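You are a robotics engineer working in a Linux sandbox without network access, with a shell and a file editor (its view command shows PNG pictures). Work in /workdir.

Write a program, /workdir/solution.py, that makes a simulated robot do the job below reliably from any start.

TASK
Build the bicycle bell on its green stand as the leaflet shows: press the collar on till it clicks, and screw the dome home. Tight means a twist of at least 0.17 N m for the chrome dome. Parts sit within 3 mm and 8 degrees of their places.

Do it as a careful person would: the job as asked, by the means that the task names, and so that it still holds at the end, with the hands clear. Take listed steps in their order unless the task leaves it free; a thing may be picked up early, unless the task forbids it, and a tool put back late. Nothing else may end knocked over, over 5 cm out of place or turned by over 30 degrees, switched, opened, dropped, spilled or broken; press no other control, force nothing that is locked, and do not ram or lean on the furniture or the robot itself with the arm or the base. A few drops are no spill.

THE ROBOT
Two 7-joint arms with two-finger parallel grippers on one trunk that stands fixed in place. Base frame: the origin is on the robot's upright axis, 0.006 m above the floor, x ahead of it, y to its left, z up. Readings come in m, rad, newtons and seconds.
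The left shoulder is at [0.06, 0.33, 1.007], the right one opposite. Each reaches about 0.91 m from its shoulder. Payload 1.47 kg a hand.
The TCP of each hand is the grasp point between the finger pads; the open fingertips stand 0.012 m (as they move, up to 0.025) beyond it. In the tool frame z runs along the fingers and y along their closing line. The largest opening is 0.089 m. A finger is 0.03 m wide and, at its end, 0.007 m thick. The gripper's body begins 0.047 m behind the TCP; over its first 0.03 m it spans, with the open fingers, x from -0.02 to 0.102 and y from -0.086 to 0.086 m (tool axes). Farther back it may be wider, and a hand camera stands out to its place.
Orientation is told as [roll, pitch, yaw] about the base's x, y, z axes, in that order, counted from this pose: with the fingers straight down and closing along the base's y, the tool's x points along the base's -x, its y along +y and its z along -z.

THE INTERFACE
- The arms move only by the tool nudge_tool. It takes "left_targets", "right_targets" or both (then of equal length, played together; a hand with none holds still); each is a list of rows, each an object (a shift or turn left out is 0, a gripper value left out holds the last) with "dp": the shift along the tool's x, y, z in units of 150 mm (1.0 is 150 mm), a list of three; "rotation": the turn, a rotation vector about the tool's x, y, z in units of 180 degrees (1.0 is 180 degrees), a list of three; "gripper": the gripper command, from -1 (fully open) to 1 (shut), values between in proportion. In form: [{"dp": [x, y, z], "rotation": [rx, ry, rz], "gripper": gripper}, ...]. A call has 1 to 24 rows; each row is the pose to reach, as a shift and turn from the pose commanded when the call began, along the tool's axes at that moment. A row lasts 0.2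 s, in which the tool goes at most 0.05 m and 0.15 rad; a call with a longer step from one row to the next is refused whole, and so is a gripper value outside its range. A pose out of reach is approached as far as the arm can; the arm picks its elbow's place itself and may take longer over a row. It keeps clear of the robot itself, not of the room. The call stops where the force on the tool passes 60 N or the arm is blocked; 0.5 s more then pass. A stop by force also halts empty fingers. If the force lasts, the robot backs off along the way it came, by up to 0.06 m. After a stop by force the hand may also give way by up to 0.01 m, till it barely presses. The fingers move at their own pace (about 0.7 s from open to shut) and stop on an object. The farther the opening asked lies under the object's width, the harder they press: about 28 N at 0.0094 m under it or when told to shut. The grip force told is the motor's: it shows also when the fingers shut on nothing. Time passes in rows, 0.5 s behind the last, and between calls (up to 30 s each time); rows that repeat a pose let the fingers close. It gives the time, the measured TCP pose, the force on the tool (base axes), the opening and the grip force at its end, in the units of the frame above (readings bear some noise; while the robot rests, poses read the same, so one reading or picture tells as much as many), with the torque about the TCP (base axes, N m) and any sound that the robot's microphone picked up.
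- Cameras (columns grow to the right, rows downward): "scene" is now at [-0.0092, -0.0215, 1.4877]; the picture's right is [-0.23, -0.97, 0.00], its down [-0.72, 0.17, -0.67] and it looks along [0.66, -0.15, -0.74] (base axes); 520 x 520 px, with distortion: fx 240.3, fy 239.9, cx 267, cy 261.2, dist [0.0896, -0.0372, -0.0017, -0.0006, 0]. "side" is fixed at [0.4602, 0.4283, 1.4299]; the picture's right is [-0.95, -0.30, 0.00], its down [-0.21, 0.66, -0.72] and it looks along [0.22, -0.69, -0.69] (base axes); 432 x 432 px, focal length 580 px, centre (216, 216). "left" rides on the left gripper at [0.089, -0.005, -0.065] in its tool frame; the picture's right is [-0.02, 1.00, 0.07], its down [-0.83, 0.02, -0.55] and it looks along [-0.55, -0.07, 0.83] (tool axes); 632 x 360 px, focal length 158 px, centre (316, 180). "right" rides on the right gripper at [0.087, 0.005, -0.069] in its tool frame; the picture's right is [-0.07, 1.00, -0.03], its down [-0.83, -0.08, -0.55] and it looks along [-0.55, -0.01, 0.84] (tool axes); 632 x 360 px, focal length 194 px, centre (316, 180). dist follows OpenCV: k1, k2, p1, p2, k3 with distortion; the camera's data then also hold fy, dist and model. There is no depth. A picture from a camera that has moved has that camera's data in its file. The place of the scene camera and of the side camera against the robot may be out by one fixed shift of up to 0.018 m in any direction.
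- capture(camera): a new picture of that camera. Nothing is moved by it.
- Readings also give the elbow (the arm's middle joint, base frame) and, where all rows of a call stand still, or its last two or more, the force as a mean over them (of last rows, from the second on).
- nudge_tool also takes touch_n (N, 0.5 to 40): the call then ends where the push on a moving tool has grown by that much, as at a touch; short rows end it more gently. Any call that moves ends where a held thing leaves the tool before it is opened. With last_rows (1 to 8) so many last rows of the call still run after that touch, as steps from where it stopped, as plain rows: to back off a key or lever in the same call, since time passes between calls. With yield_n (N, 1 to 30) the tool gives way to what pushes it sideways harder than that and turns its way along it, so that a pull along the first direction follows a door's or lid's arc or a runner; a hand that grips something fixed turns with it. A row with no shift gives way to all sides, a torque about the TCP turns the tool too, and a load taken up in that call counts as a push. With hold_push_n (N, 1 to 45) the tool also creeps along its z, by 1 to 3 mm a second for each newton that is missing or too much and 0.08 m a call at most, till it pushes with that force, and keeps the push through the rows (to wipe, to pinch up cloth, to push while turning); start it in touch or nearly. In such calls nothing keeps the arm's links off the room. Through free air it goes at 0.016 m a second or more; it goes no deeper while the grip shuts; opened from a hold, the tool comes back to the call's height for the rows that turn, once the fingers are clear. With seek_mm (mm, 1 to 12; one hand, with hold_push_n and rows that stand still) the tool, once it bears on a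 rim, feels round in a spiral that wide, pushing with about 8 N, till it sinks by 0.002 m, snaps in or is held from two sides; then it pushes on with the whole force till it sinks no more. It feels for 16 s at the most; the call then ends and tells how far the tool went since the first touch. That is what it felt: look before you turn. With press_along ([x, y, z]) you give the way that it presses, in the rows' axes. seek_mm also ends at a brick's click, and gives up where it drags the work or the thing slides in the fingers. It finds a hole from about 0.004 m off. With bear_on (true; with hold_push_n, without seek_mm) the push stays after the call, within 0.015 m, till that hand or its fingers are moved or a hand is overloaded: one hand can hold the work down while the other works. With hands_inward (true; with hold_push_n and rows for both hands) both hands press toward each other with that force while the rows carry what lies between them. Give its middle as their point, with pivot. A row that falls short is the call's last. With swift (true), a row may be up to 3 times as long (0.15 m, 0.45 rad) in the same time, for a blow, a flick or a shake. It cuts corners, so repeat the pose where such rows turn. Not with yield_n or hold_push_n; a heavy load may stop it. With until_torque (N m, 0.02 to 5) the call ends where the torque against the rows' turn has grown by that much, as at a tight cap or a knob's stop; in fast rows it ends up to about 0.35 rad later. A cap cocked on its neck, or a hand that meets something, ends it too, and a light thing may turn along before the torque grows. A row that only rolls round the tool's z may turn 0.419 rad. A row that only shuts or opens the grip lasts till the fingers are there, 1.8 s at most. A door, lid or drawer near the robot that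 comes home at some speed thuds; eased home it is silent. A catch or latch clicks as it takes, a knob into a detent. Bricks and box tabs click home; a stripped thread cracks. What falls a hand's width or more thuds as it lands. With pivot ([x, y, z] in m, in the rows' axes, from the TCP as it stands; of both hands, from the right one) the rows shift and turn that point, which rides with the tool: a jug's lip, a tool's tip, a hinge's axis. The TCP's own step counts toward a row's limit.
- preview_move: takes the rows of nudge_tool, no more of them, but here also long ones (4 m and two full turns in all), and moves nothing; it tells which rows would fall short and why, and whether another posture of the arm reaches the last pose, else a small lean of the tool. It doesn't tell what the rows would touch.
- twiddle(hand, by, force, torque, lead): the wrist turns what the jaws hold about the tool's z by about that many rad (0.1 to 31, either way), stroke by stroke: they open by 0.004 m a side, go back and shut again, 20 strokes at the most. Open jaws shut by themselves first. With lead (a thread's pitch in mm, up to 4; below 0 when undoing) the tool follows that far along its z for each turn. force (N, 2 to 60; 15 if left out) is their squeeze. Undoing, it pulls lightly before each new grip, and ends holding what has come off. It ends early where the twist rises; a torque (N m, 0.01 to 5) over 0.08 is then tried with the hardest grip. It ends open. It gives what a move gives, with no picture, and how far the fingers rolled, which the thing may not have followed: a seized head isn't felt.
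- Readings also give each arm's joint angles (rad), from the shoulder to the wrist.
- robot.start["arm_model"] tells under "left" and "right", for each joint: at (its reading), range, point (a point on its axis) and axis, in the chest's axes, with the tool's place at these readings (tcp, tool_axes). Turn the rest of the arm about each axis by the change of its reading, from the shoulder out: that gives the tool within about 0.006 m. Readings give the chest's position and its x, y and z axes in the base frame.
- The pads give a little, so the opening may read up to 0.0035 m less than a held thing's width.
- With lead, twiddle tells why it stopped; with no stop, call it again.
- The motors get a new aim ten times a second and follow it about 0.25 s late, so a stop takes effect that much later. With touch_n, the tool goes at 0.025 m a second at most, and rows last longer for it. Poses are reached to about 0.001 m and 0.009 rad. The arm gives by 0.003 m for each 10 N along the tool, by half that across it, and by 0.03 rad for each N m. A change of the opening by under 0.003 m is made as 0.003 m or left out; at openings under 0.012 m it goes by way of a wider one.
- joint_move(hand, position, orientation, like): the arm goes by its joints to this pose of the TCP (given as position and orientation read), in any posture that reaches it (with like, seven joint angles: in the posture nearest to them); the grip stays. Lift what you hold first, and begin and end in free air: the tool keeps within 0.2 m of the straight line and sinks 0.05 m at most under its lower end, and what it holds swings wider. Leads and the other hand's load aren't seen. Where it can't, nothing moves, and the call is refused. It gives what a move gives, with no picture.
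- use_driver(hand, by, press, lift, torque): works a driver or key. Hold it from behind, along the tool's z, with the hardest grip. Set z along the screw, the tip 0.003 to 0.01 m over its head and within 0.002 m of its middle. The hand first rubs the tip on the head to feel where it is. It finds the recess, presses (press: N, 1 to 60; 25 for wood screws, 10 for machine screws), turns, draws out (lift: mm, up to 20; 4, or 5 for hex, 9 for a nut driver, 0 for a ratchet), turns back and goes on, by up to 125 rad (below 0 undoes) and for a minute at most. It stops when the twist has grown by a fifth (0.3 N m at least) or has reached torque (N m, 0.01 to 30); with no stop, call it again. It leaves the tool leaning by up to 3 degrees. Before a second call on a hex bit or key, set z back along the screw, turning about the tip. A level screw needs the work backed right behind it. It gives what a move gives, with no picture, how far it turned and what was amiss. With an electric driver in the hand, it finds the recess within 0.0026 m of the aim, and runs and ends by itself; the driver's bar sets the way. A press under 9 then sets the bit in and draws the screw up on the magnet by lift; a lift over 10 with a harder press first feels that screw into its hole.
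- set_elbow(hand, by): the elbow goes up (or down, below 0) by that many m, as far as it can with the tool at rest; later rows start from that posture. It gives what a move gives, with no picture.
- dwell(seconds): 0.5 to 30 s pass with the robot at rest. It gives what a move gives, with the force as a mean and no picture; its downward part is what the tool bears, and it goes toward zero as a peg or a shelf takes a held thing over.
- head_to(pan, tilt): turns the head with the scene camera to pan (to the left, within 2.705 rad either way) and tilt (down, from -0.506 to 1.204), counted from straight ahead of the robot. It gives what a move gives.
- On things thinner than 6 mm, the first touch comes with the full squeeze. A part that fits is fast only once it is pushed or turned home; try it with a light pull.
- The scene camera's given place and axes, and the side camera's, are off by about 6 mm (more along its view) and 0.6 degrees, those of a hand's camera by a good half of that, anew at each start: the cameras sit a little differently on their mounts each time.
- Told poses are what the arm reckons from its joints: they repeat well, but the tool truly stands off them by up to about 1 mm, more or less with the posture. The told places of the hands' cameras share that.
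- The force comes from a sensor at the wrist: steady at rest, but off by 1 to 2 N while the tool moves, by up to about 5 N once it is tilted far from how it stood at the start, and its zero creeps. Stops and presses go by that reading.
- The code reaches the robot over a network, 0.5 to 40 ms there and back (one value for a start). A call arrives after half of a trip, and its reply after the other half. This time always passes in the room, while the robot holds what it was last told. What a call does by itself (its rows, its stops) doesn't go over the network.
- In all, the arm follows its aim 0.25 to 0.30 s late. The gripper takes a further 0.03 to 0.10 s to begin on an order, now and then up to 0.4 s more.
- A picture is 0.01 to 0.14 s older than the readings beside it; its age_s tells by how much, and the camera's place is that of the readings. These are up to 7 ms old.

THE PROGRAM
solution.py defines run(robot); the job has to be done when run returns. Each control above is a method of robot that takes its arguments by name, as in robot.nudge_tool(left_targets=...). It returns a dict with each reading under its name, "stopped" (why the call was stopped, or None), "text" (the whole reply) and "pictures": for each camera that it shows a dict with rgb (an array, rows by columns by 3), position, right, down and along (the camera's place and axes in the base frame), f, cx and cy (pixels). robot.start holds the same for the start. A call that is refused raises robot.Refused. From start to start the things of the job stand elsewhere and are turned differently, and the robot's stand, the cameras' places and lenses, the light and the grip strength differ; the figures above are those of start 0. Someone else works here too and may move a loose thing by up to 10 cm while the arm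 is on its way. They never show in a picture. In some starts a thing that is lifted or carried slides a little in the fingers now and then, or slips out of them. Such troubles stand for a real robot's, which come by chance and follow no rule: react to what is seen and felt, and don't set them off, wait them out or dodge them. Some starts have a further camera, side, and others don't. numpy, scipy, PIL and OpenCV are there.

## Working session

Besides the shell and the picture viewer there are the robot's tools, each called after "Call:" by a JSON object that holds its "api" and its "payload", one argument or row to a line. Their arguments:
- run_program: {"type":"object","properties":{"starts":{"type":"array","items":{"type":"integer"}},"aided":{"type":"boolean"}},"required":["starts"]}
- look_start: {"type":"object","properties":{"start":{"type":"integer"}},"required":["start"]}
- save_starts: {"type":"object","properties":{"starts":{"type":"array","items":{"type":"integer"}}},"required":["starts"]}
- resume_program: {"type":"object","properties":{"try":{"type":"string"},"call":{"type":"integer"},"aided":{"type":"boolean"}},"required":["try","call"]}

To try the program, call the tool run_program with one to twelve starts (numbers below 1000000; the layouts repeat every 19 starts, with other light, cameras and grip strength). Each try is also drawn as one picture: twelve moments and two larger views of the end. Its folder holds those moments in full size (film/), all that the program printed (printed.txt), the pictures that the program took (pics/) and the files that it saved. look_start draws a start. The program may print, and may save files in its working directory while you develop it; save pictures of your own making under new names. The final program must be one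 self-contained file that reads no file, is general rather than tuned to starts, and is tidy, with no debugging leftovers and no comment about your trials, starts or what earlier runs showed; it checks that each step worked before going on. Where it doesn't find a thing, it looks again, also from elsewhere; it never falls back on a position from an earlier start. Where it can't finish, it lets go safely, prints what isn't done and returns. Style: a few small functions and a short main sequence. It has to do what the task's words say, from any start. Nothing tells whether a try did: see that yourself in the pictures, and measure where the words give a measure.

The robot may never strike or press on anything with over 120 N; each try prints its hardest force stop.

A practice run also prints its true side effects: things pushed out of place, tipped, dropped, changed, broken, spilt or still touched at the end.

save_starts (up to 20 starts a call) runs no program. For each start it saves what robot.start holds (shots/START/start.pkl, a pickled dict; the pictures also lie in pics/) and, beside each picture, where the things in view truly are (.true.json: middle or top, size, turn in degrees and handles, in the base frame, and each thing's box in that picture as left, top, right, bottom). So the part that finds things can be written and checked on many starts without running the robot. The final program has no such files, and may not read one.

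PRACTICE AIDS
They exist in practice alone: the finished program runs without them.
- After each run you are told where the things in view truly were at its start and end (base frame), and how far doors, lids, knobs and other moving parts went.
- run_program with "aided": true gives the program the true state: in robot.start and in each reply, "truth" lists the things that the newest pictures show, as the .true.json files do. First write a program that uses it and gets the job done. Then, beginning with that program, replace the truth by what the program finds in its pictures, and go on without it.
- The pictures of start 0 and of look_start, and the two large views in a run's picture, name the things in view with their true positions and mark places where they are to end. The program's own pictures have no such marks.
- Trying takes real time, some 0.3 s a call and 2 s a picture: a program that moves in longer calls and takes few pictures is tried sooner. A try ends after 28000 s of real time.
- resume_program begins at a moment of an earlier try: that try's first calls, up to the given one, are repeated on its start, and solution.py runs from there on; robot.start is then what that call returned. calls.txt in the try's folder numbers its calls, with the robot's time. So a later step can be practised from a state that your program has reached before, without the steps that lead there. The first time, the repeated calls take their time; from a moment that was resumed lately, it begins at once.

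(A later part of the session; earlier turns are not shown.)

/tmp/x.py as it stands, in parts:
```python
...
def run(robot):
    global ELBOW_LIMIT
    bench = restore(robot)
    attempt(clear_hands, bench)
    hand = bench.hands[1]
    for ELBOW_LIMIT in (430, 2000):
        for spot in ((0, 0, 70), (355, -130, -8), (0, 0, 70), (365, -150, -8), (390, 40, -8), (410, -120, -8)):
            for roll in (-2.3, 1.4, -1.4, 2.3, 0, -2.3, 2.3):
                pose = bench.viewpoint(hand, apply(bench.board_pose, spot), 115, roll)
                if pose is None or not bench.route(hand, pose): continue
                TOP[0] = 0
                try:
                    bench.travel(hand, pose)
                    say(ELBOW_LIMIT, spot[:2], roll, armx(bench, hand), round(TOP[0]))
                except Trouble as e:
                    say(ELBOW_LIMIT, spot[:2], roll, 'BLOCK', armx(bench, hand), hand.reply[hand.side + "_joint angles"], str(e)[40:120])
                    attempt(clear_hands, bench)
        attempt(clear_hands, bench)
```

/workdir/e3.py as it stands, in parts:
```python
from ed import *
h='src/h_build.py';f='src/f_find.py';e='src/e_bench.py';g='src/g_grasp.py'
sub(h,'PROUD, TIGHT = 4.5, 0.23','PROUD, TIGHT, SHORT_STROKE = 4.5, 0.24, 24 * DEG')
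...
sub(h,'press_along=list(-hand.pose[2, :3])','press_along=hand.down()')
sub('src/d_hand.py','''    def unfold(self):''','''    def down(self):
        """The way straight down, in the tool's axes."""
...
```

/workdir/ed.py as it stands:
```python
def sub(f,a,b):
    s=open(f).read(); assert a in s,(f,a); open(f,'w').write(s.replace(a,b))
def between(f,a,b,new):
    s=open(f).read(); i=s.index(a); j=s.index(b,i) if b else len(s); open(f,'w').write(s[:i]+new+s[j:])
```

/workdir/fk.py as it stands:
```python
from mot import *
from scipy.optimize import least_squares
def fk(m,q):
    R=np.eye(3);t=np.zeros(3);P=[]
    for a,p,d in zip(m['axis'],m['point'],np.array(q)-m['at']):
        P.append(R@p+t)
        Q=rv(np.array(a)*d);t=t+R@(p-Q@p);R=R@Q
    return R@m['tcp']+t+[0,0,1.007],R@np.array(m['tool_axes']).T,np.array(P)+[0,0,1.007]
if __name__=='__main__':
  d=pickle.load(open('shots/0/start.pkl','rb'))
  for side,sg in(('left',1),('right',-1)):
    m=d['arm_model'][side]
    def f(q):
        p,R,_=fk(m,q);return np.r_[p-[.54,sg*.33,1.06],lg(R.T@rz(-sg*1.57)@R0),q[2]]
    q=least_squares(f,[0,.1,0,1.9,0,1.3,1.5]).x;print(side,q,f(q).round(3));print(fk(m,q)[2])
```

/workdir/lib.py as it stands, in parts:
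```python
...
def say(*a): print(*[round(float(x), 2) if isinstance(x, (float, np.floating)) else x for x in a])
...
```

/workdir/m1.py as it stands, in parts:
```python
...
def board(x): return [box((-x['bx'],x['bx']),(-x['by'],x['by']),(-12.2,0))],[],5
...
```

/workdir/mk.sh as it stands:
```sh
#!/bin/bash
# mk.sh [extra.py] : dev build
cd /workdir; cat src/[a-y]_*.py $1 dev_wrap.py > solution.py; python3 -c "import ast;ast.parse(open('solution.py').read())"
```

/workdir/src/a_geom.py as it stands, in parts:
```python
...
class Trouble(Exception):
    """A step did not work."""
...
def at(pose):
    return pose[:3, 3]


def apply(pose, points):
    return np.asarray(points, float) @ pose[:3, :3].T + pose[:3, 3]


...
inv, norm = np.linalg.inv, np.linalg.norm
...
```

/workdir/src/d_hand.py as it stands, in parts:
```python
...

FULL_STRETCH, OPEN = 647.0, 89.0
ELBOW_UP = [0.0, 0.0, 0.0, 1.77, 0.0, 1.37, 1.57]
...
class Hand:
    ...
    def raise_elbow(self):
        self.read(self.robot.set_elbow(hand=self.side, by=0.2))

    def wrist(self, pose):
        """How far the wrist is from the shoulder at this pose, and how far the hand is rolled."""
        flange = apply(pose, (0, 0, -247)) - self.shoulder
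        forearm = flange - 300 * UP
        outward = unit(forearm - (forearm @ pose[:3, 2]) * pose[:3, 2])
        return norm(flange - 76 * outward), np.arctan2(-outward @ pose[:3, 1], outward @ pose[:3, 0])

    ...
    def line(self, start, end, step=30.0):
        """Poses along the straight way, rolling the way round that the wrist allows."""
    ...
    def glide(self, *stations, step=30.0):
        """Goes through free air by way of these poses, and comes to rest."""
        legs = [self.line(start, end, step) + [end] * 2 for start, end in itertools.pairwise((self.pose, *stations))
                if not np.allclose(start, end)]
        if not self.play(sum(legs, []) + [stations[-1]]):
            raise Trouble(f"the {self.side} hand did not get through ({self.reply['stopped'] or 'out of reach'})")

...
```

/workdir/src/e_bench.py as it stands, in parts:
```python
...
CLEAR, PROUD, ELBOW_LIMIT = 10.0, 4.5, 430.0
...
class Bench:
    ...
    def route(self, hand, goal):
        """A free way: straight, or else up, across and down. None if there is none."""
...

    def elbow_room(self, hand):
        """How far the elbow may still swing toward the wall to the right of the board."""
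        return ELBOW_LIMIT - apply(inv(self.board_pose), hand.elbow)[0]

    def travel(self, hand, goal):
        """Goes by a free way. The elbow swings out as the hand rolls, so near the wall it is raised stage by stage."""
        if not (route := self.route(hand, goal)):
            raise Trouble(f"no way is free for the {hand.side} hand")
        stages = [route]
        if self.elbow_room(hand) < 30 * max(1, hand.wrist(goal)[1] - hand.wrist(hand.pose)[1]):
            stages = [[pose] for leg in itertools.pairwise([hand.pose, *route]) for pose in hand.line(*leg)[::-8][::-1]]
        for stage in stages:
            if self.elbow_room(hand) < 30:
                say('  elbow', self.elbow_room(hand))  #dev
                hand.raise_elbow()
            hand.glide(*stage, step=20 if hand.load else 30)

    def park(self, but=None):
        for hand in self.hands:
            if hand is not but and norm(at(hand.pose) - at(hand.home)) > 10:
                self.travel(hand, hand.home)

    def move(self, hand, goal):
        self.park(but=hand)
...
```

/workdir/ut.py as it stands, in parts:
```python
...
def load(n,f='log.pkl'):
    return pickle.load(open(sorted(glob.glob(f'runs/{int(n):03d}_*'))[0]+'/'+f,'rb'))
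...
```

Call:
{"api": "run_program", "payload": {
  "starts": [129,1017,28,1014,1009,1011,1013,1001],
  "aided": true
}}

```text
start 129: the program ran to its end; ended at 49 s after 18 calls; force stops 0; side effects: none; picture: runs/073_start129/film.png
truly, at the start (base frame, m): thumb lever middle [0.61, -0.115, 0.758], turned 144.0 degrees; lever spring middle [0.748, -0.07, 0.757], turned -94.0 degrees; cog middle [0.669, -0.064, 0.757], turned 84.0 degrees; spinner middle [0.693, -0.303, 0.757], turned 100.0 degrees; striker ring middle [0.65, -0.242, 0.757], turned 100.0 degrees; striker ring middle [0.647, -0.295, 0.757], turned -84.0 degrees; collar middle [0.729, -0.248, 0.757], turned -94.0 degrees; chrome dome middle [0.723, -0.374, 0.758], turned -88.0 degrees; black lock nut middle [0.651, 0.157, 0.754], turned -94.0 degrees; lock washer middle [0.646, 0.213, 0.755], turned -94.0 degrees; hub cone middle [0.711, 0.153, 0.755], turned -94.0 degrees; bell base middle [0.703, -0.156, 0.793], turned -94.0 degrees; snap ring middle [0.707, 0.227, 0.755], turned -94.0 degrees; bicycle bell board middle [0.699, -0.156, 0.746], turned -94.0 degrees; driver middle [0.783, 0.157, 0.756], turned -94.0 degrees
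truly, at the end (base frame, m): thumb lever middle [0.61, -0.115, 0.758], turned 144.0 degrees; lever spring middle [0.748, -0.07, 0.757], turned -94.0 degrees; cog middle [0.669, -0.064, 0.757], turned 84.0 degrees; spinner middle [0.693, -0.303, 0.757], turned 100.0 degrees; striker ring middle [0.65, -0.242, 0.757], turned 100.0 degrees; striker ring middle [0.647, -0.295, 0.757], turned -84.0 degrees; collar middle [0.729, -0.248, 0.757], turned -94.0 degrees; chrome dome middle [0.723, -0.374, 0.758], turned -88.0 degrees; lock washer middle [0.646, 0.213, 0.755], turned -94.0 degrees; black lock nut middle [0.651, 0.157, 0.754], turned -94.0 degrees; hub cone middle [0.711, 0.153, 0.755], turned -94.0 degrees; snap ring middle [0.707, 0.227, 0.755], turned -94.0 degrees; hub sprocket middle [0.696, 0.318, 0.754], turned -94.0 degrees; driver middle [0.783, 0.157, 0.756], turned -94.0 degrees; ball cage middle [0.792, 0.237, 0.756], turned -94.0 degrees; ball ring middle [0.795, 0.322, 0.752], turned -94.0 degrees
built? 4 0.68 [-0.4 -0.9 46.8] -0.3 1.041 hand x 55 elbow room 229 197

start 1017: the program ran to its end; ended at 48 s after 18 calls; force stops 0; side effects: none; picture: runs/073_start1017/film.png
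truly, at the start (base frame, m): thumb lever middle [0.511, -0.299, 0.766], turned -88.0 degrees; lever spring middle [0.696, -0.096, 0.766], turned -93.0 degrees; cog middle [0.617, -0.076, 0.766], turned 33.0 degrees; spinner middle [0.527, -0.205, 0.766], turned -51.0 degrees; striker ring middle [0.567, -0.252, 0.766], turned -111.0 degrees; striker ring middle [0.554, -0.304, 0.766], turned -114.0 degrees; collar middle [0.645, -0.271, 0.765], turned -104.0 degrees; chrome dome middle [0.6, -0.401, 0.767], turned -31.0 degrees; bell base middle [0.635, -0.175, 0.803], turned -104.0 degrees; black lock nut middle [0.635, 0.136, 0.763], turned -104.0 degrees; bicycle bell board middle [0.631, -0.174, 0.755], turned -104.0 degrees; hub cone middle [0.694, 0.121, 0.764], turned -104.0 degrees; lock washer middle [0.639, 0.193, 0.764], turned -104.0 degrees
truly, at the end (base frame, m): thumb lever middle [0.511, -0.299, 0.766], turned -88.0 degrees; lever spring middle [0.696, -0.096, 0.766], turned -93.0 degrees; cog middle [0.617, -0.076, 0.766], turned 33.0 degrees; spinner middle [0.527, -0.205, 0.766], turned -51.0 degrees; striker ring middle [0.567, -0.252, 0.766], turned -111.0 degrees; striker ring middle [0.554, -0.304, 0.766], turned -114.0 degrees; collar middle [0.645, -0.271, 0.765], turned -104.0 degrees; chrome dome middle [0.6, -0.401, 0.767], turned -31.0 degrees; lock washer middle [0.639, 0.193, 0.764], turned -104.0 degrees; black lock nut middle [0.635, 0.136, 0.763], turned -104.0 degrees; hub cone middle [0.694, 0.121, 0.764], turned -104.0 degrees; snap ring middle [0.703, 0.198, 0.764], turned -104.0 degrees; hub sprocket middle [0.708, 0.291, 0.763], turned -104.0 degrees; driver middle [0.767, 0.113, 0.765], turned -104.0 degrees; ball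 cage middle [0.791, 0.193, 0.765], turned -104.0 degrees; ball ring middle [0.809, 0.278, 0.761], turned -104.0 degrees
built? 4 0.65 [-0.6 -2.3 48.8] -0.2 1.061 hand x 47 elbow room 171 132

start 28: the program ran to its end; ended at 44 s after 18 calls; force stops 0; side effects: none; picture: runs/073_start28/film.png
truly, at the start (base frame, m): thumb lever middle [0.701, 0.059, 0.771], turned -27.0 degrees; lever spring middle [0.643, 0.285, 0.765], turned -166.0 degrees; cog middle [0.581, 0.251, 0.771], turned 88.0 degrees; spinner middle [0.512, 0.331, 0.771], turned -119.0 degrees; striker ring middle [0.617, 0.087, 0.771], turned -92.0 degrees; striker ring middle [0.629, 0.039, 0.771], turned -64.0 degrees; collar middle [0.701, 0.094, 0.765], turned -164.0 degrees; chrome dome middle [0.685, -0.045, 0.768], turned -63.0 degrees; black lock nut middle [0.492, 0.469, 0.769], turned -76.0 degrees; hub cone middle [0.549, 0.483, 0.77], turned -76.0 degrees; lock washer middle [0.469, 0.519, 0.77], turned -76.0 degrees; snap ring middle [0.521, 0.551, 0.77], turned -76.0 degrees; driver middle [0.614, 0.51, 0.771], turned -76.0 degrees; ball cage middle [0.597, 0.587, 0.763], turned -76.0 degrees; hub sprocket middle [0.483, 0.633, 0.769], turned -76.0 degrees; ball ring middle [0.574, 0.668, 0.767], turned -76.0 degrees
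truly, at the end (base frame, m): thumb lever middle [0.701, 0.059, 0.771], turned -27.0 degrees; lever spring middle [0.643, 0.285, 0.765], turned -166.0 degrees; cog middle [0.581, 0.251, 0.771], turned 88.0 degrees; spinner middle [0.512, 0.331, 0.771], turned -119.0 degrees; striker ring middle [0.617, 0.087, 0.771], turned -92.0 degrees; striker ring middle [0.629, 0.039, 0.771], turned -64.0 degrees; collar middle [0.701, 0.094, 0.765], turned -164.0 degrees; chrome dome middle [0.685, -0.045, 0.768], turned -63.0 degrees; black lock nut middle [0.492, 0.469, 0.769], turned -76.0 degrees; lock washer middle [0.469, 0.519, 0.77], turned -76.0 degrees; hub cone middle [0.549, 0.483, 0.77], turned -76.0 degrees; snap ring middle [0.521, 0.551, 0.77], turned -76.0 degrees; hub sprocket middle [0.483, 0.633, 0.769], turned -76.0 degrees; driver middle [0.614, 0.51, 0.771], turned -76.0 degrees; ball cage middle [0.597, 0.587, 0.763], turned -76.0 degrees; ball ring middle [0.574, 0.668, 0.767], turned -76.0 degrees
built? 4 0.77 [-0.1 -2.2 43.8] 0.1 0.97 hand x 344 elbow room 79 86

start 1014: the program ran to its end; ended at 52 s after 18 calls; force stops 0; side effects: none; picture: runs/073_start1014/film.png
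truly, at the start (base frame, m): thumb lever middle [0.784, -0.075, 0.764], turned -145.0 degrees; cog middle [0.683, -0.138, 0.764], turned -1.0 degrees; spinner middle [0.706, -0.099, 0.764], turned -132.0 degrees; striker ring middle [0.65, -0.294, 0.764], turned -114.0 degrees; striker ring middle [0.642, -0.341, 0.764], turned 91.0 degrees; collar middle [0.695, -0.297, 0.758], turned -35.0 degrees; chrome dome middle [0.717, -0.488, 0.753], turned -21.0 degrees; black lock nut middle [0.687, 0.087, 0.763], turned -100.0 degrees
truly, at the end (base frame, m): thumb lever middle [0.784, -0.075, 0.764], turned -145.0 degrees; cog middle [0.683, -0.138, 0.764], turned -1.0 degrees; spinner middle [0.706, -0.099, 0.764], turned -132.0 degrees; striker ring middle [0.65, -0.294, 0.764], turned -114.0 degrees; striker ring middle [0.642, -0.341, 0.764], turned 91.0 degrees; collar middle [0.695, -0.297, 0.758], turned -35.0 degrees; chrome dome middle [0.717, -0.488, 0.753], turned -21.0 degrees; lock washer middle [0.688, 0.141, 0.764], turned -100.0 degrees; black lock nut middle [0.687, 0.087, 0.763], turned -100.0 degrees; hub cone middle [0.745, 0.076, 0.764], turned -100.0 degrees; snap ring middle [0.749, 0.15, 0.764], turned -100.0 degrees; hub sprocket middle [0.747, 0.239, 0.763], turned -100.0 degrees; driver middle [0.816, 0.073, 0.765], turned -100.0 degrees; ball cage middle [0.832, 0.151, 0.764], turned -100.0 degrees; ball ring middle [0.844, 0.233, 0.761], turned -100.0 degrees; axle stand middle [0.832, 0.335, 0.815], turned -100.0 degrees
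built? 4 0.68 [-1.3  0.1 43.4] -0.2 0.928 hand x 6 elbow room 245 201

start 1009: the program ran to its end; ended at 48 s after 18 calls; force stops 0; side effects: none; picture: runs/073_start1009/film.png
truly, at the start (base frame, m): thumb lever middle [0.611, 0.049, 0.759], turned -175.0 degrees; cog middle [0.613, -0.117, 0.77], turned -116.0 degrees; spinner middle [0.704, -0.037, 0.77], turned -151.0 degrees; striker ring middle [0.586, -0.273, 0.77], turned -84.0 degrees; striker ring middle [0.579, -0.319, 0.77], turned 96.0 degrees; collar middle [0.655, -0.283, 0.77], turned 82.0 degrees; chrome dome middle [0.687, -0.366, 0.771], turned -40.0 degrees; black lock nut middle [0.609, 0.119, 0.77], turned -96.0 degrees; lock washer middle [0.605, 0.174, 0.771], turned -96.0 degrees; hub cone middle [0.669, 0.113, 0.771], turned -96.0 degrees; snap ring middle [0.666, 0.188, 0.771], turned -96.0 degrees; bell base middle [0.637, -0.201, 0.802], turned -98.0 degrees; driver middle [0.74, 0.116, 0.772], turned -96.0 degrees; bicycle bell board middle [0.634, -0.2, 0.761], turned -98.0 degrees; hub sprocket middle [0.658, 0.278, 0.77], turned -96.0 degrees; ball cage middle [0.751, 0.196, 0.764], turned -96.0 degrees
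truly, at the end (base frame, m): thumb lever middle [0.611, 0.049, 0.759], turned -175.0 degrees; cog middle [0.613, -0.117, 0.77], turned -116.0 degrees; spinner middle [0.704, -0.037, 0.77], turned -151.0 degrees; striker ring middle [0.586, -0.273, 0.77], turned -84.0 degrees; striker ring middle [0.579, -0.319, 0.77], turned 96.0 degrees; collar middle [0.655, -0.283, 0.77], turned 82.0 degrees; chrome dome middle [0.687, -0.366, 0.771], turned -40.0 degrees; lock washer middle [0.605, 0.174, 0.771], turned -96.0 degrees; black lock nut middle [0.609, 0.119, 0.77], turned -96.0 degrees; hub cone middle [0.669, 0.113, 0.771], turned -96.0 degrees; snap ring middle [0.666, 0.188, 0.771], turned -96.0 degrees; hub sprocket middle [0.658, 0.278, 0.77], turned -96.0 degrees; driver middle [0.74, 0.116, 0.772], turned -96.0 degrees; ball cage middle [0.751, 0.196, 0.764], turned -96.0 degrees; ball ring middle [0.757, 0.28, 0.768], turned -96.0 degrees; axle stand middle [0.736, 0.382, 0.823], turned -96.0 degrees
built? 4 0.7 [ 1.3 -3.  42.2] -0.1 0.916 hand x 13 elbow room 245 212

start 1011: the program ran to its end; ended at 56 s after 18 calls; force stops 0; side effects: none; picture: runs/073_start1011/film.png
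truly, at the start (base frame, m): thumb lever middle [0.7, 0.312, 0.759], turned 133.0 degrees; lever spring middle [0.73, 0.189, 0.759], turned 99.0 degrees; cog middle [0.651, 0.171, 0.759], turned 166.0 degrees; spinner middle [0.636, 0.074, 0.759], turned 175.0 degrees; striker ring middle [0.687, -0.009, 0.759], turned 112.0 degrees; striker ring middle [0.699, -0.061, 0.759], turned -68.0 degrees; collar middle [0.766, 0.009, 0.758], turned -77.0 degrees; chrome dome middle [0.69, -0.134, 0.76], turned 172.0 degrees; black lock nut middle [0.571, 0.385, 0.754], turned -77.0 degrees; lock washer middle [0.55, 0.434, 0.755], turned -77.0 degrees; hub cone middle [0.627, 0.398, 0.756], turned -77.0 degrees; snap ring middle [0.602, 0.465, 0.755], turned -77.0 degrees; driver middle [0.692, 0.422, 0.757], turned -77.0 degrees; bell base middle [0.712, 0.091, 0.796], turned -77.0 degrees; hub sprocket middle [0.566, 0.546, 0.755], turned -77.0 degrees; bicycle bell board middle [0.709, 0.09, 0.748], turned -77.0 degrees
truly, at the end (base frame, m): thumb lever middle [0.7, 0.312, 0.759], turned 133.0 degrees; lever spring middle [0.73, 0.189, 0.759], turned 99.0 degrees; cog middle [0.651, 0.171, 0.759], turned 166.0 degrees; spinner middle [0.636, 0.074, 0.759], turned 175.0 degrees; striker ring middle [0.687, -0.009, 0.759], turned 112.0 degrees; striker ring middle [0.699, -0.061, 0.759], turned -68.0 degrees; collar middle [0.766, 0.009, 0.758], turned -77.0 degrees; chrome dome middle [0.69, -0.134, 0.76], turned 172.0 degrees; black lock nut middle [0.571, 0.385, 0.754], turned -77.0 degrees; lock washer middle [0.55, 0.434, 0.755], turned -77.0 degrees; hub cone middle [0.627, 0.398, 0.756], turned -77.0 degrees; snap ring middle [0.602, 0.465, 0.755],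 turned -77.0 degrees; hub sprocket middle [0.566, 0.546, 0.755], turned -77.0 degrees; driver middle [0.692, 0.422, 0.757], turned -77.0 degrees; ball cage middle [0.677, 0.499, 0.749], turned -77.0 degrees; ball ring middle [0.656, 0.578, 0.752], turned -77.0 degrees
built? 4 0.64 [-0.5 -2.3 49.4] -0.0 1.062 hand x 244 elbow room 169 152

start 1013: the program ran to its end; ended at 46 s after 18 calls; force stops 0; side effects: none; picture: runs/073_start1013/film.png
truly, at the start (base frame, m): thumb lever middle [0.597, -0.025, 0.746], turned -26.0 degrees; lever spring middle [0.693, 0.116, 0.754], turned -168.0 degrees; cog middle [0.624, 0.099, 0.754], turned -112.0 degrees; spinner middle [0.75, 0.079, 0.754], turned -101.0 degrees; striker ring middle [0.658, -0.059, 0.754], turned 115.0 degrees; striker ring middle [0.669, -0.105, 0.754], turned 121.0 degrees; collar middle [0.716, -0.056, 0.748], turned 91.0 degrees; chrome dome middle [0.788, -0.123, 0.755], turned 60.0 degrees; black lock nut middle [0.537, 0.322, 0.754], turned -77.0 degrees; lock washer middle [0.515, 0.375, 0.755], turned -77.0 degrees; hub cone middle [0.598, 0.336, 0.755], turned -77.0 degrees; snap ring middle [0.571, 0.408, 0.755], turned -77.0 degrees; bell base middle [0.678, 0.029, 0.786], turned -76.0 degrees; driver middle [0.667, 0.362, 0.756], turned -77.0 degrees; bicycle bell board middle [0.675, 0.028, 0.744], turned -76.0 degrees
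truly, at the end (base frame, m): thumb lever middle [0.597, -0.025, 0.746], turned -26.0 degrees; lever spring middle [0.693, 0.116, 0.754], turned -168.0 degrees; cog middle [0.624, 0.099, 0.754], turned -112.0 degrees; spinner middle [0.75, 0.079, 0.754], turned -101.0 degrees; striker ring middle [0.658, -0.059, 0.754], turned 115.0 degrees; striker ring middle [0.669, -0.105, 0.754], turned 121.0 degrees; collar middle [0.716, -0.056, 0.748], turned 91.0 degrees; chrome dome middle [0.788, -0.123, 0.755], turned 60.0 degrees; black lock nut middle [0.537, 0.322, 0.754], turned -77.0 degrees; lock washer middle [0.515, 0.375, 0.755], turned -77.0 degrees; hub cone middle [0.598, 0.336, 0.755], turned -77.0 degrees; snap ring middle [0.571, 0.408, 0.755], turned -77.0 degrees; hub sprocket middle [0.533, 0.495, 0.754], turned -77.0 degrees; driver middle [0.667, 0.362, 0.756], turned -77.0 degrees; ball cage middle [0.652, 0.444, 0.756], turned -77.0 degrees; ball ring middle [0.629, 0.529, 0.751], turned -77.0 degrees
built? 4 0.7 [ 0.1 -3.2 41.9] -0.1 0.937 hand x 190 elbow room 234 216

start 1001: the program ran to its end; ended at 48 s after 18 calls; force stops 0; side effects: none; picture: runs/073_start1001/film.png
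truly, at the start (base frame, m): thumb lever middle [0.614, 0.009, 0.769], turned 115.0 degrees; lever spring middle [0.692, -0.13, 0.769], turned -101.0 degrees; cog middle [0.618, -0.115, 0.769], turned -155.0 degrees; spinner middle [0.566, -0.095, 0.769], turned 177.0 degrees; striker ring middle [0.58, -0.281, 0.769], turned -115.0 degrees; striker ring middle [0.57, -0.33, 0.769], turned -93.0 degrees; collar middle [0.654, -0.296, 0.768], turned -101.0 degrees; chrome dome middle [0.664, -0.342, 0.77], turned 81.0 degrees; black lock nut middle [0.615, 0.123, 0.766], turned -97.0 degrees; lock washer middle [0.613, 0.177, 0.767], turned -97.0 degrees; hub cone middle [0.673, 0.116, 0.768], turned -97.0 degrees; bell base middle [0.639, -0.206, 0.803], turned -101.0 degrees; bicycle bell board middle [0.636, -0.206, 0.759], turned -101.0 degrees; snap ring middle [0.672, 0.188, 0.767], turned -97.0 degrees
truly, at the end (base frame, m): thumb lever middle [0.614, 0.009, 0.769], turned 115.0 degrees; lever spring middle [0.692, -0.13, 0.769], turned -101.0 degrees; cog middle [0.618, -0.115, 0.769], turned -155.0 degrees; spinner middle [0.566, -0.095, 0.769], turned 177.0 degrees; striker ring middle [0.58, -0.281, 0.769], turned -115.0 degrees; striker ring middle [0.57, -0.33, 0.769], turned -93.0 degrees; collar middle [0.654, -0.296, 0.768], turned -101.0 degrees; chrome dome middle [0.664, -0.342, 0.77], turned 81.0 degrees; lock washer middle [0.613, 0.177, 0.767], turned -97.0 degrees; hub cone middle [0.673, 0.116, 0.768], turned -97.0 degrees; snap ring middle [0.672, 0.188, 0.767], turned -97.0 degrees; hub sprocket middle [0.667, 0.277, 0.767], turned -97.0 degrees; driver middle [0.743, 0.116, 0.769], turned -97.0 degrees; ball cage middle [0.755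, 0.194, 0.768], turned -97.0 degrees; ball ring middle [0.763, 0.276, 0.764], turned -97.0 degrees; axle stand middle [0.745, 0.376, 0.818], turned -97.0 degrees
built? 4 0.72 [ 0.3 -3.8 44.8] -0.3 0.986 hand x 14 elbow room 223 188
```

```bash
cd /workdir && python3 - <<'E'
from ed import *
f='src/e_bench.py'
sub(f,'''        stages = [route]
        if self.elbow_room(hand) < 30 * max(1, hand.wrist(goal)[1] - hand.wrist(hand.pose)[1]):
''','''        stages, rightward = [route], (at(goal) - at(hand.pose)) @ self.board_pose[:3, 0]
        if self.elbow_room(hand) < 60 + rightward / 2 + 30 * max(0, hand.wrist(goal)[1] - hand.wrist(hand.pose)[1]):
''')
sub(f,'if self.elbow_room(hand) < 30:','if self.elbow_room(hand) < 50:')
E
cat > t_elbow3.py <<'E'
from fk import *
import glob,sys
J=[];n=st=ra=0
for f in sum((glob.glob(f'runs/{r}_start*/log.pkl') for r in sys.argv[1:]),[]):
    L=pickle.load(open(f,'rb')); m=L['start']['arm_model']['right']; K=np.linalg.inv(L['board']); rows=[]
    for v in L['views']:
        if v['side']=='right':
            p,R,P=fk(m,v['joints']); fl=(p-P[0])*1000-247*R[:,2]-[0,0,300]; o=fl-(fl@R[:,2])*R[:,2]
            roll=np.arctan2(-o@R[:,1],o@R[:,0]); P=np.vstack([P,p])*1000@K[:3,:3].T+K[:3,3]
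            rows.append((v['call'],P[3,0],P[7,0],roll))
    for a,b in zip(rows,rows[1:]):
        if b[0]-a[0]<7:
            sw=60+(b[2]-a[2])/2+30*max(0,b[3]-a[3]); n+=1; st+=430-a[1]<sw; ra+=a[1]>380
            J.append((round(b[1]-a[1]-sw),round(a[1]),round(b[1]),430-a[1]<sw))
print(n,st,ra,sorted(J)[::-1][:8]); print('unstaged max',max(j[2] for j in J if not j[3]))
E
python3 t_elbow3.py 070 066 058 052; ./mk.sh
```

```text
1982 149 16 [(88, 313, 450, np.False_), (75, 158, 324, np.False_), (73, 146, 311, np.False_), (67, 147, 309, np.False_), (60, 134, 277, np.False_), (59, 122, 276, np.False_), (53, 161, 306, np.False_), (51, 166, 296, np.False_)]
unstaged max 450
```

```bash
cd /workdir && sed -i 's/P\[3,0\],P\[7,0\],roll/P[3,0],P[7,0]-247*(K[:3,:3]@R[:,2])[0],roll/; s/430-a\[1\]<sw))/bool(430-a[1]<sw),round(b[2]-a[2]),round(a[3],1),round(b[3],1)))/' t_elbow3.py && python3 t_elbow3.py 070 066 058 052 | sed 's/np.float64//g'
```

```text
1982 142 16 [(51, 279, 341, False, -99, (1.4), (-2.7)), (45, 194, 324, False, 50, (2.4), (-1.0)), (44, 244, 367, False, 40, (1.9), (-1.9)), (42, 244, 370, False, 49, (1.9), (-1.9)), (40, 284, 332, False, -104, (1.4), (-2.7)), (39, 313, 450, False, 78, (-0.4), (-1.5)), (39, 274, 381, False, 16, (0.0), (-2.5)), (38, 260, 388, False, 59, (1.9), (-1.9))]
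unstaged max 450
```

```bash
cd /workdir && sed -i 's/sw=60+(b\[2\]-a\[2\])\/2+30\*max(0,b\[3\]-a\[3\])/sw=70+(b[2]-a[2])\/2+20*(a[3]-b[3])/' t_elbow3.py && python3 t_elbow3.py 070 066 058 052 | sed 's/np.float64//g'
```

```text
1982 54 16 [(51, 239, 252, False, -64, (-2.4), (1.4)), (37, 73, 173, False, -6, (2.1), (2.3)), (35, 206, 363, False, 123, (-2.4), (-1.8)), (26, 294, 392, False, 80, (-0.4), (1.5)), (24, 213, 195, False, -199, (-0.3), (0.3)), (24, 198, 185, False, -62, (-2.4), (1.5)), (23, 238, 221, False, -197, (-0.4), (0.2)), (23, 235, 217, False, -197, (-0.3), (0.3))]
unstaged max 406
```

```bash
cd /workdir && python3 - <<'E'
from ed import *
f='src/e_bench.py'
between(f,'    def elbow_room(self, hand):','    def park(self','''    def elbow_room(self, hand):
        """How far the elbow may still go toward the wall to the right of the board."""
        return ELBOW_LIMIT - apply(inv(self.board_pose), hand.elbow)[0]

    def elbow_swing(self, hand, goal):
        """How far a move may take the elbow that way: it follows the wrist, and swings as the hand rolls."""
        way = apply(goal, FLANGE) - apply(hand.pose, FLANGE)
        return 70 + way @ self.board_pose[:3, 0] / 2 + 20 * (hand.wrist(hand.pose)[1] - hand.wrist(goal)[1])

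    def travel(self, hand, goal):
        """Goes by a free way; near the wall in stages, between which the elbow is raised off it."""
        if not (route := self.route(hand, goal)):
            raise Trouble(f"no way is free for the {hand.side} hand")
        stages = [route]
        if self.elbow_swing(hand, goal) > self.elbow_room(hand):
            stages = [[pose] for leg in itertools.pairwise([hand.pose, *route]) for pose in hand.line(*leg)[::-8][::-1]]
        for stage in stages:
            if self.elbow_room(hand) < 40:
                say('  elbow', self.elbow_room(hand))  #dev
                hand.raise_elbow()
            hand.glide(*stage, step=20 if hand.load else 30)

''')
f='src/d_hand.py'
sub(f,'FULL_STRETCH, OPEN = 647.0, 89.0','FULL_STRETCH, OPEN, FLANGE = 647.0, 89.0, (0, 0, -247)')
sub(f,'apply(pose, (0, 0, -247))','apply(pose, FLANGE)')
sub('xe.py','for ELBOW_LIMIT in (430, 2000):','for ELBOW_LIMIT in (430,):')
sub('xe.py','((0, 0, 70), (355, -130, -8), (0, 0, 70), (365, -150, -8), (390, 40, -8), (410, -120, -8))','((355, -130, -8), (130, -46, 8), (410, -120, -8), (86, 30, 8), (390, 40, -8), (250, 20, 0), (365, -150, -8))')
E
python3 st.py 70 134 82 > /tmp/x.py; cat xe.py >> /tmp/x.py; ./mk.sh /tmp/x.py
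```

```text
(no output)
```

Call:
{"api": "resume_program", "payload": {
  "try": "070_start134",
  "call": 82,
  "aided": true
}}

```text
start 134: the program ran to its end; ended at 525 s after 120 calls; force stops 0; side effects: none; picture: runs/074_start134/film.png
truly, at the start (base frame, m): thumb lever middle [0.603, 0.05, 0.755], turned -30.0 degrees; cog middle [0.664, 0.061, 0.764], turned 42.0 degrees; spinner middle [0.579, -0.052, 0.752], turned -103.0 degrees; chrome dome middle [0.674, -0.277, 0.753], turned 90.0 degrees
truly, at the end (base frame, m): thumb lever middle [0.603, 0.05, 0.755], turned -30.0 degrees; cog middle [0.664, 0.061, 0.764], turned 42.0 degrees; spinner middle [0.579, -0.052, 0.752], turned -103.0 degrees; chrome dome middle [0.674, -0.277, 0.753], turned 90.0 degrees; black lock nut middle [0.643, 0.298, 0.762], turned -93.0 degrees; lock washer middle [0.637, 0.351, 0.763], turned -93.0 degrees; hub cone middle [0.701, 0.294, 0.763], turned -93.0 degrees; snap ring middle [0.696, 0.366, 0.763], turned -93.0 degrees; hub sprocket middle [0.684, 0.453, 0.762], turned -93.0 degrees; driver middle [0.77, 0.3, 0.764], turned -93.0 degrees; ball cage middle [0.777, 0.377, 0.756], turned -93.0 degrees; ball ring middle [0.779, 0.459, 0.76], turned -93.0 degrees; axle stand middle [0.755, 0.557, 0.813], turned -93.0 degrees; hub gear board middle [0.727, 0.555, 0.755], turned -93.0 degrees; bell base middle [0.697, -0.024, 0.798], turned -93.0 degrees
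```

```bash
cd /workdir && d=$(ls -d runs/*_start134 | tail -1); echo $d; grep -c "leant\|BLOCK" $d/full.txt; grep -c "  elbow" $d/full.txt; grep " 430 " $d/full.txt | awk '{print $NF}' | paste -sd' '; ./fin.sh && cp solution.py old/final_v31.py && rm -rf old/v31 && cp -r src old/v31
```

```text
runs/074_start134
0
8
346 423 400 428 407 323 422 406 335 245 338 303 222 342 326 324 383 384 255 283 226 305 258 215 305 307 313 403 384 385 290 339 246 346 299 237 346 293 348 305 357 336 289 371
unused {'_', 'run', '__init__'}
undefined {'trouble'}
1919 lines
```

Call:
{"api": "save_starts", "payload": {
  "starts": [2000,2001,2002,2003,2004,2005,2006,2007,2008,2009,2010,2011,2012,2013,2014,2015,2016,2017,2018,2019]
}}

```text
shots/2000: start.pkl, pics/000_scene.true.json, pics/000_right.true.json, pics/000_left.true.json, pics/000_side.true.json
shots/2001: start.pkl, pics/000_scene.true.json, pics/000_right.true.json, pics/000_left.true.json, pics/000_side.true.json
shots/2002: start.pkl, pics/000_scene.true.json, pics/000_right.true.json, pics/000_left.true.json, pics/000_side.true.json
shots/2003: start.pkl, pics/000_scene.true.json, pics/000_right.true.json, pics/000_left.true.json, pics/000_side.true.json
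shots/2004: start.pkl, pics/000_scene.true.json, pics/000_right.true.json, pics/000_left.true.json, pics/000_side.true.json
shots/2005: start.pkl, pics/000_scene.true.json, pics/000_right.true.json, pics/000_left.true.json, pics/000_side.true.json
shots/2006: start.pkl, pics/000_scene.true.json, pics/000_right.true.json, pics/000_left.true.json, pics/000_side.true.json
shots/2007: start.pkl, pics/000_scene.true.json, pics/000_right.true.json, pics/000_left.true.json, pics/000_side.true.json
shots/2008: start.pkl, pics/000_scene.true.json, pics/000_right.true.json, pics/000_left.true.json, pics/000_side.true.json
shots/2009: start.pkl, pics/000_scene.true.json, pics/000_right.true.json, pics/000_left.true.json, pics/000_side.true.json
shots/2010: start.pkl, pics/000_scene.true.json, pics/000_right.true.json, pics/000_left.true.json, pics/000_side.true.json
shots/2011: start.pkl, pics/000_scene.true.json, pics/000_right.true.json, pics/000_left.true.json, pics/000_side.true.json
shots/2012: start.pkl, pics/000_scene.true.json, pics/000_right.true.json, pics/000_left.true.json, pics/000_side.true.json
shots/2013: start.pkl, pics/000_scene.true.json, pics/000_right.true.json, pics/000_left.true.json, pics/000_side.true.json
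shots/2014: start.pkl, pics/000_scene.true.json, pics/000_right.true.json, pics/000_left.true.json, pics/000_side.true.json
shots/2015: start.pkl, pics/000_scene.true.json, pics/000_right.true.json, pics/000_left.true.json, pics/000_side.true.json
shots/2016: start.pkl, pics/000_scene.true.json, pics/000_right.true.json, pics/000_left.true.json, pics/000_side.true.json
shots/2017: start.pkl, pics/000_scene.true.json, pics/000_right.true.json, pics/000_left.true.json, pics/000_side.true.json
shots/2018: start.pkl, pics/000_scene.true.json, pics/000_right.true.json, pics/000_left.true.json, pics/000_side.true.json
shots/2019: start.pkl, pics/000_scene.true.json, pics/000_right.true.json, pics/000_left.true.json, pics/000_side.true.json
```

Call:
{"api": "save_starts", "payload": {
  "starts": [2020,2021,2022,2023,2024,2025,2026,2027,2028,2029,2030,2031,2032,2033,2034,2035,2036,2037,2038,2039]
}}

```text
shots/2020: start.pkl, pics/000_scene.true.json, pics/000_right.true.json, pics/000_left.true.json, pics/000_side.true.json
shots/2021: start.pkl, pics/000_scene.true.json, pics/000_right.true.json, pics/000_left.true.json, pics/000_side.true.json
shots/2022: start.pkl, pics/000_scene.true.json, pics/000_right.true.json, pics/000_left.true.json, pics/000_side.true.json
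shots/2023: start.pkl, pics/000_scene.true.json, pics/000_right.true.json, pics/000_left.true.json, pics/000_side.true.json
shots/2024: start.pkl, pics/000_scene.true.json, pics/000_right.true.json, pics/000_left.true.json, pics/000_side.true.json
shots/2025: start.pkl, pics/000_scene.true.json, pics/000_right.true.json, pics/000_left.true.json, pics/000_side.true.json
shots/2026: start.pkl, pics/000_scene.true.json, pics/000_right.true.json, pics/000_left.true.json, pics/000_side.true.json
shots/2027: start.pkl, pics/000_scene.true.json, pics/000_right.true.json, pics/000_left.true.json, pics/000_side.true.json
shots/2028: start.pkl, pics/000_scene.true.json, pics/000_right.true.json, pics/000_left.true.json, pics/000_side.true.json
shots/2029: start.pkl, pics/000_scene.true.json, pics/000_right.true.json, pics/000_left.true.json, pics/000_side.true.json
shots/2030: start.pkl, pics/000_scene.true.json, pics/000_right.true.json, pics/000_left.true.json, pics/000_side.true.json
shots/2031: start.pkl, pics/000_scene.true.json, pics/000_right.true.json, pics/000_left.true.json, pics/000_side.true.json
shots/2032: start.pkl, pics/000_scene.true.json, pics/000_right.true.json, pics/000_left.true.json, pics/000_side.true.json
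shots/2033: start.pkl, pics/000_scene.true.json, pics/000_right.true.json, pics/000_left.true.json, pics/000_side.true.json
shots/2034: start.pkl, pics/000_scene.true.json, pics/000_right.true.json, pics/000_left.true.json, pics/000_side.true.json
shots/2035: start.pkl, pics/000_scene.true.json, pics/000_right.true.json, pics/000_left.true.json, pics/000_side.true.json
shots/2036: start.pkl, pics/000_scene.true.json, pics/000_right.true.json, pics/000_left.true.json, pics/000_side.true.json
shots/2037: start.pkl, pics/000_scene.true.json, pics/000_right.true.json, pics/000_left.true.json, pics/000_side.true.json
shots/2038: start.pkl, pics/000_scene.true.json, pics/000_right.true.json, pics/000_left.true.json, pics/000_side.true.json
shots/2039: start.pkl, pics/000_scene.true.json, pics/000_right.true.json, pics/000_left.true.json, pics/000_side.true.json
```

Call:
{"api": "save_starts", "payload": {
  "starts": [2040,2041,2042,2043,2044,2045,2046,2047,2048,2049,2050,2051,2052,2053,2054,2055,2056,2057,2058,2059]
}}

```text
shots/2040: start.pkl, pics/000_scene.true.json, pics/000_right.true.json, pics/000_left.true.json, pics/000_side.true.json
shots/2041: start.pkl, pics/000_scene.true.json, pics/000_right.true.json, pics/000_left.true.json, pics/000_side.true.json
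shots/2042: start.pkl, pics/000_scene.true.json, pics/000_right.true.json, pics/000_left.true.json, pics/000_side.true.json
shots/2043: start.pkl, pics/000_scene.true.json, pics/000_right.true.json, pics/000_left.true.json, pics/000_side.true.json
shots/2044: start.pkl, pics/000_scene.true.json, pics/000_right.true.json, pics/000_left.true.json, pics/000_side.true.json
shots/2045: start.pkl, pics/000_scene.true.json, pics/000_right.true.json, pics/000_left.true.json, pics/000_side.true.json
shots/2046: start.pkl, pics/000_scene.true.json, pics/000_right.true.json, pics/000_left.true.json, pics/000_side.true.json
shots/2047: start.pkl, pics/000_scene.true.json, pics/000_right.true.json, pics/000_left.true.json, pics/000_side.true.json
shots/2048: start.pkl, pics/000_scene.true.json, pics/000_right.true.json, pics/000_left.true.json, pics/000_side.true.json
shots/2049: start.pkl, pics/000_scene.true.json, pics/000_right.true.json, pics/000_left.true.json, pics/000_side.true.json
shots/2050: start.pkl, pics/000_scene.true.json, pics/000_right.true.json, pics/000_left.true.json, pics/000_side.true.json
shots/2051: start.pkl, pics/000_scene.true.json, pics/000_right.true.json, pics/000_left.true.json, pics/000_side.true.json
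shots/2052: start.pkl, pics/000_scene.true.json, pics/000_right.true.json, pics/000_left.true.json, pics/000_side.true.json
shots/2053: start.pkl, pics/000_scene.true.json, pics/000_right.true.json, pics/000_left.true.json, pics/000_side.true.json
shots/2054: start.pkl, pics/000_scene.true.json, pics/000_right.true.json, pics/000_left.true.json, pics/000_side.true.json
shots/2055: start.pkl, pics/000_scene.true.json, pics/000_right.true.json, pics/000_left.true.json, pics/000_side.true.json
shots/2056: start.pkl, pics/000_scene.true.json, pics/000_right.true.json, pics/000_left.true.json, pics/000_side.true.json
shots/2057: start.pkl, pics/000_scene.true.json, pics/000_right.true.json, pics/000_left.true.json, pics/000_side.true.json
shots/2058: start.pkl, pics/000_scene.true.json, pics/000_right.true.json, pics/000_left.true.json, pics/000_side.true.json
shots/2059: start.pkl, pics/000_scene.true.json, pics/000_right.true.json, pics/000_left.true.json, pics/000_side.true.json
```

```bash
cd /workdir && cat > t_odd.py <<'E'
import pickle,glob,numpy as np
np.set_printoptions(precision=2,suppress=True,linewidth=200)
D={}
for d in glob.glob('shots/*'): D[int(d.split('/')[1])]=pickle.load(open(d+'/start.pkl','rb'))
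S=sorted(D); A=np.array([np.r_[D[s]['left_position'],D[s]['right_position'],D[s]['left_orientation'],D[s]['right_orientation'],D[s]['left_opening'],D[s]['right_opening']] for s in S])
print(len(S),'\n',A.min(0),'\n',A.max(0)); print('no side:',[s for s in S if 'side' not in D[s]['pictures']])
z=abs(A[:,:6]-np.median(A[:,:6],0))/A[:,:6].std(0)
for i in np.argsort(-z.max(1))[:7]: print(S[i],S[i]%19,A[i,:6])
g=np.linalg.norm(A[:,:3]-A[:,3:6],axis=1); print('closest hands',[(S[i],round(float(g[i]),2)) for i in np.argsort(g)[:3]])
E
python3 t_odd.py
```

```text
119 
 [ 0.36 -0.01  0.98  0.22 -0.58  1.   -0.01 -0.   -0.   -0.   -0.   -0.    0.09  0.09] 
 [ 0.53  0.42  1.12  0.57 -0.04  1.12  0.    0.    0.01  0.    0.    0.    0.09  0.09]
no side: []
129 15 [ 0.46  0.03  1.01  0.22 -0.58  1.06]
28 9 [ 0.5   0.42  1.03  0.38 -0.08  1.08]
31 12 [ 0.44  0.14  1.04  0.57 -0.3   1.01]
2036 3 [ 0.52  0.4   1.03  0.38 -0.09  1.09]
2004 9 [ 0.45  0.38  1.1   0.38 -0.08  1.09]
2042 9 [ 0.48  0.38  1.03  0.44 -0.13  1.05]
1003 15 [ 0.53  0.09  1.03  0.4  -0.35  1.09]
closest hands [(2020, 0.27), (2055, 0.28), (11, 0.29)]
```

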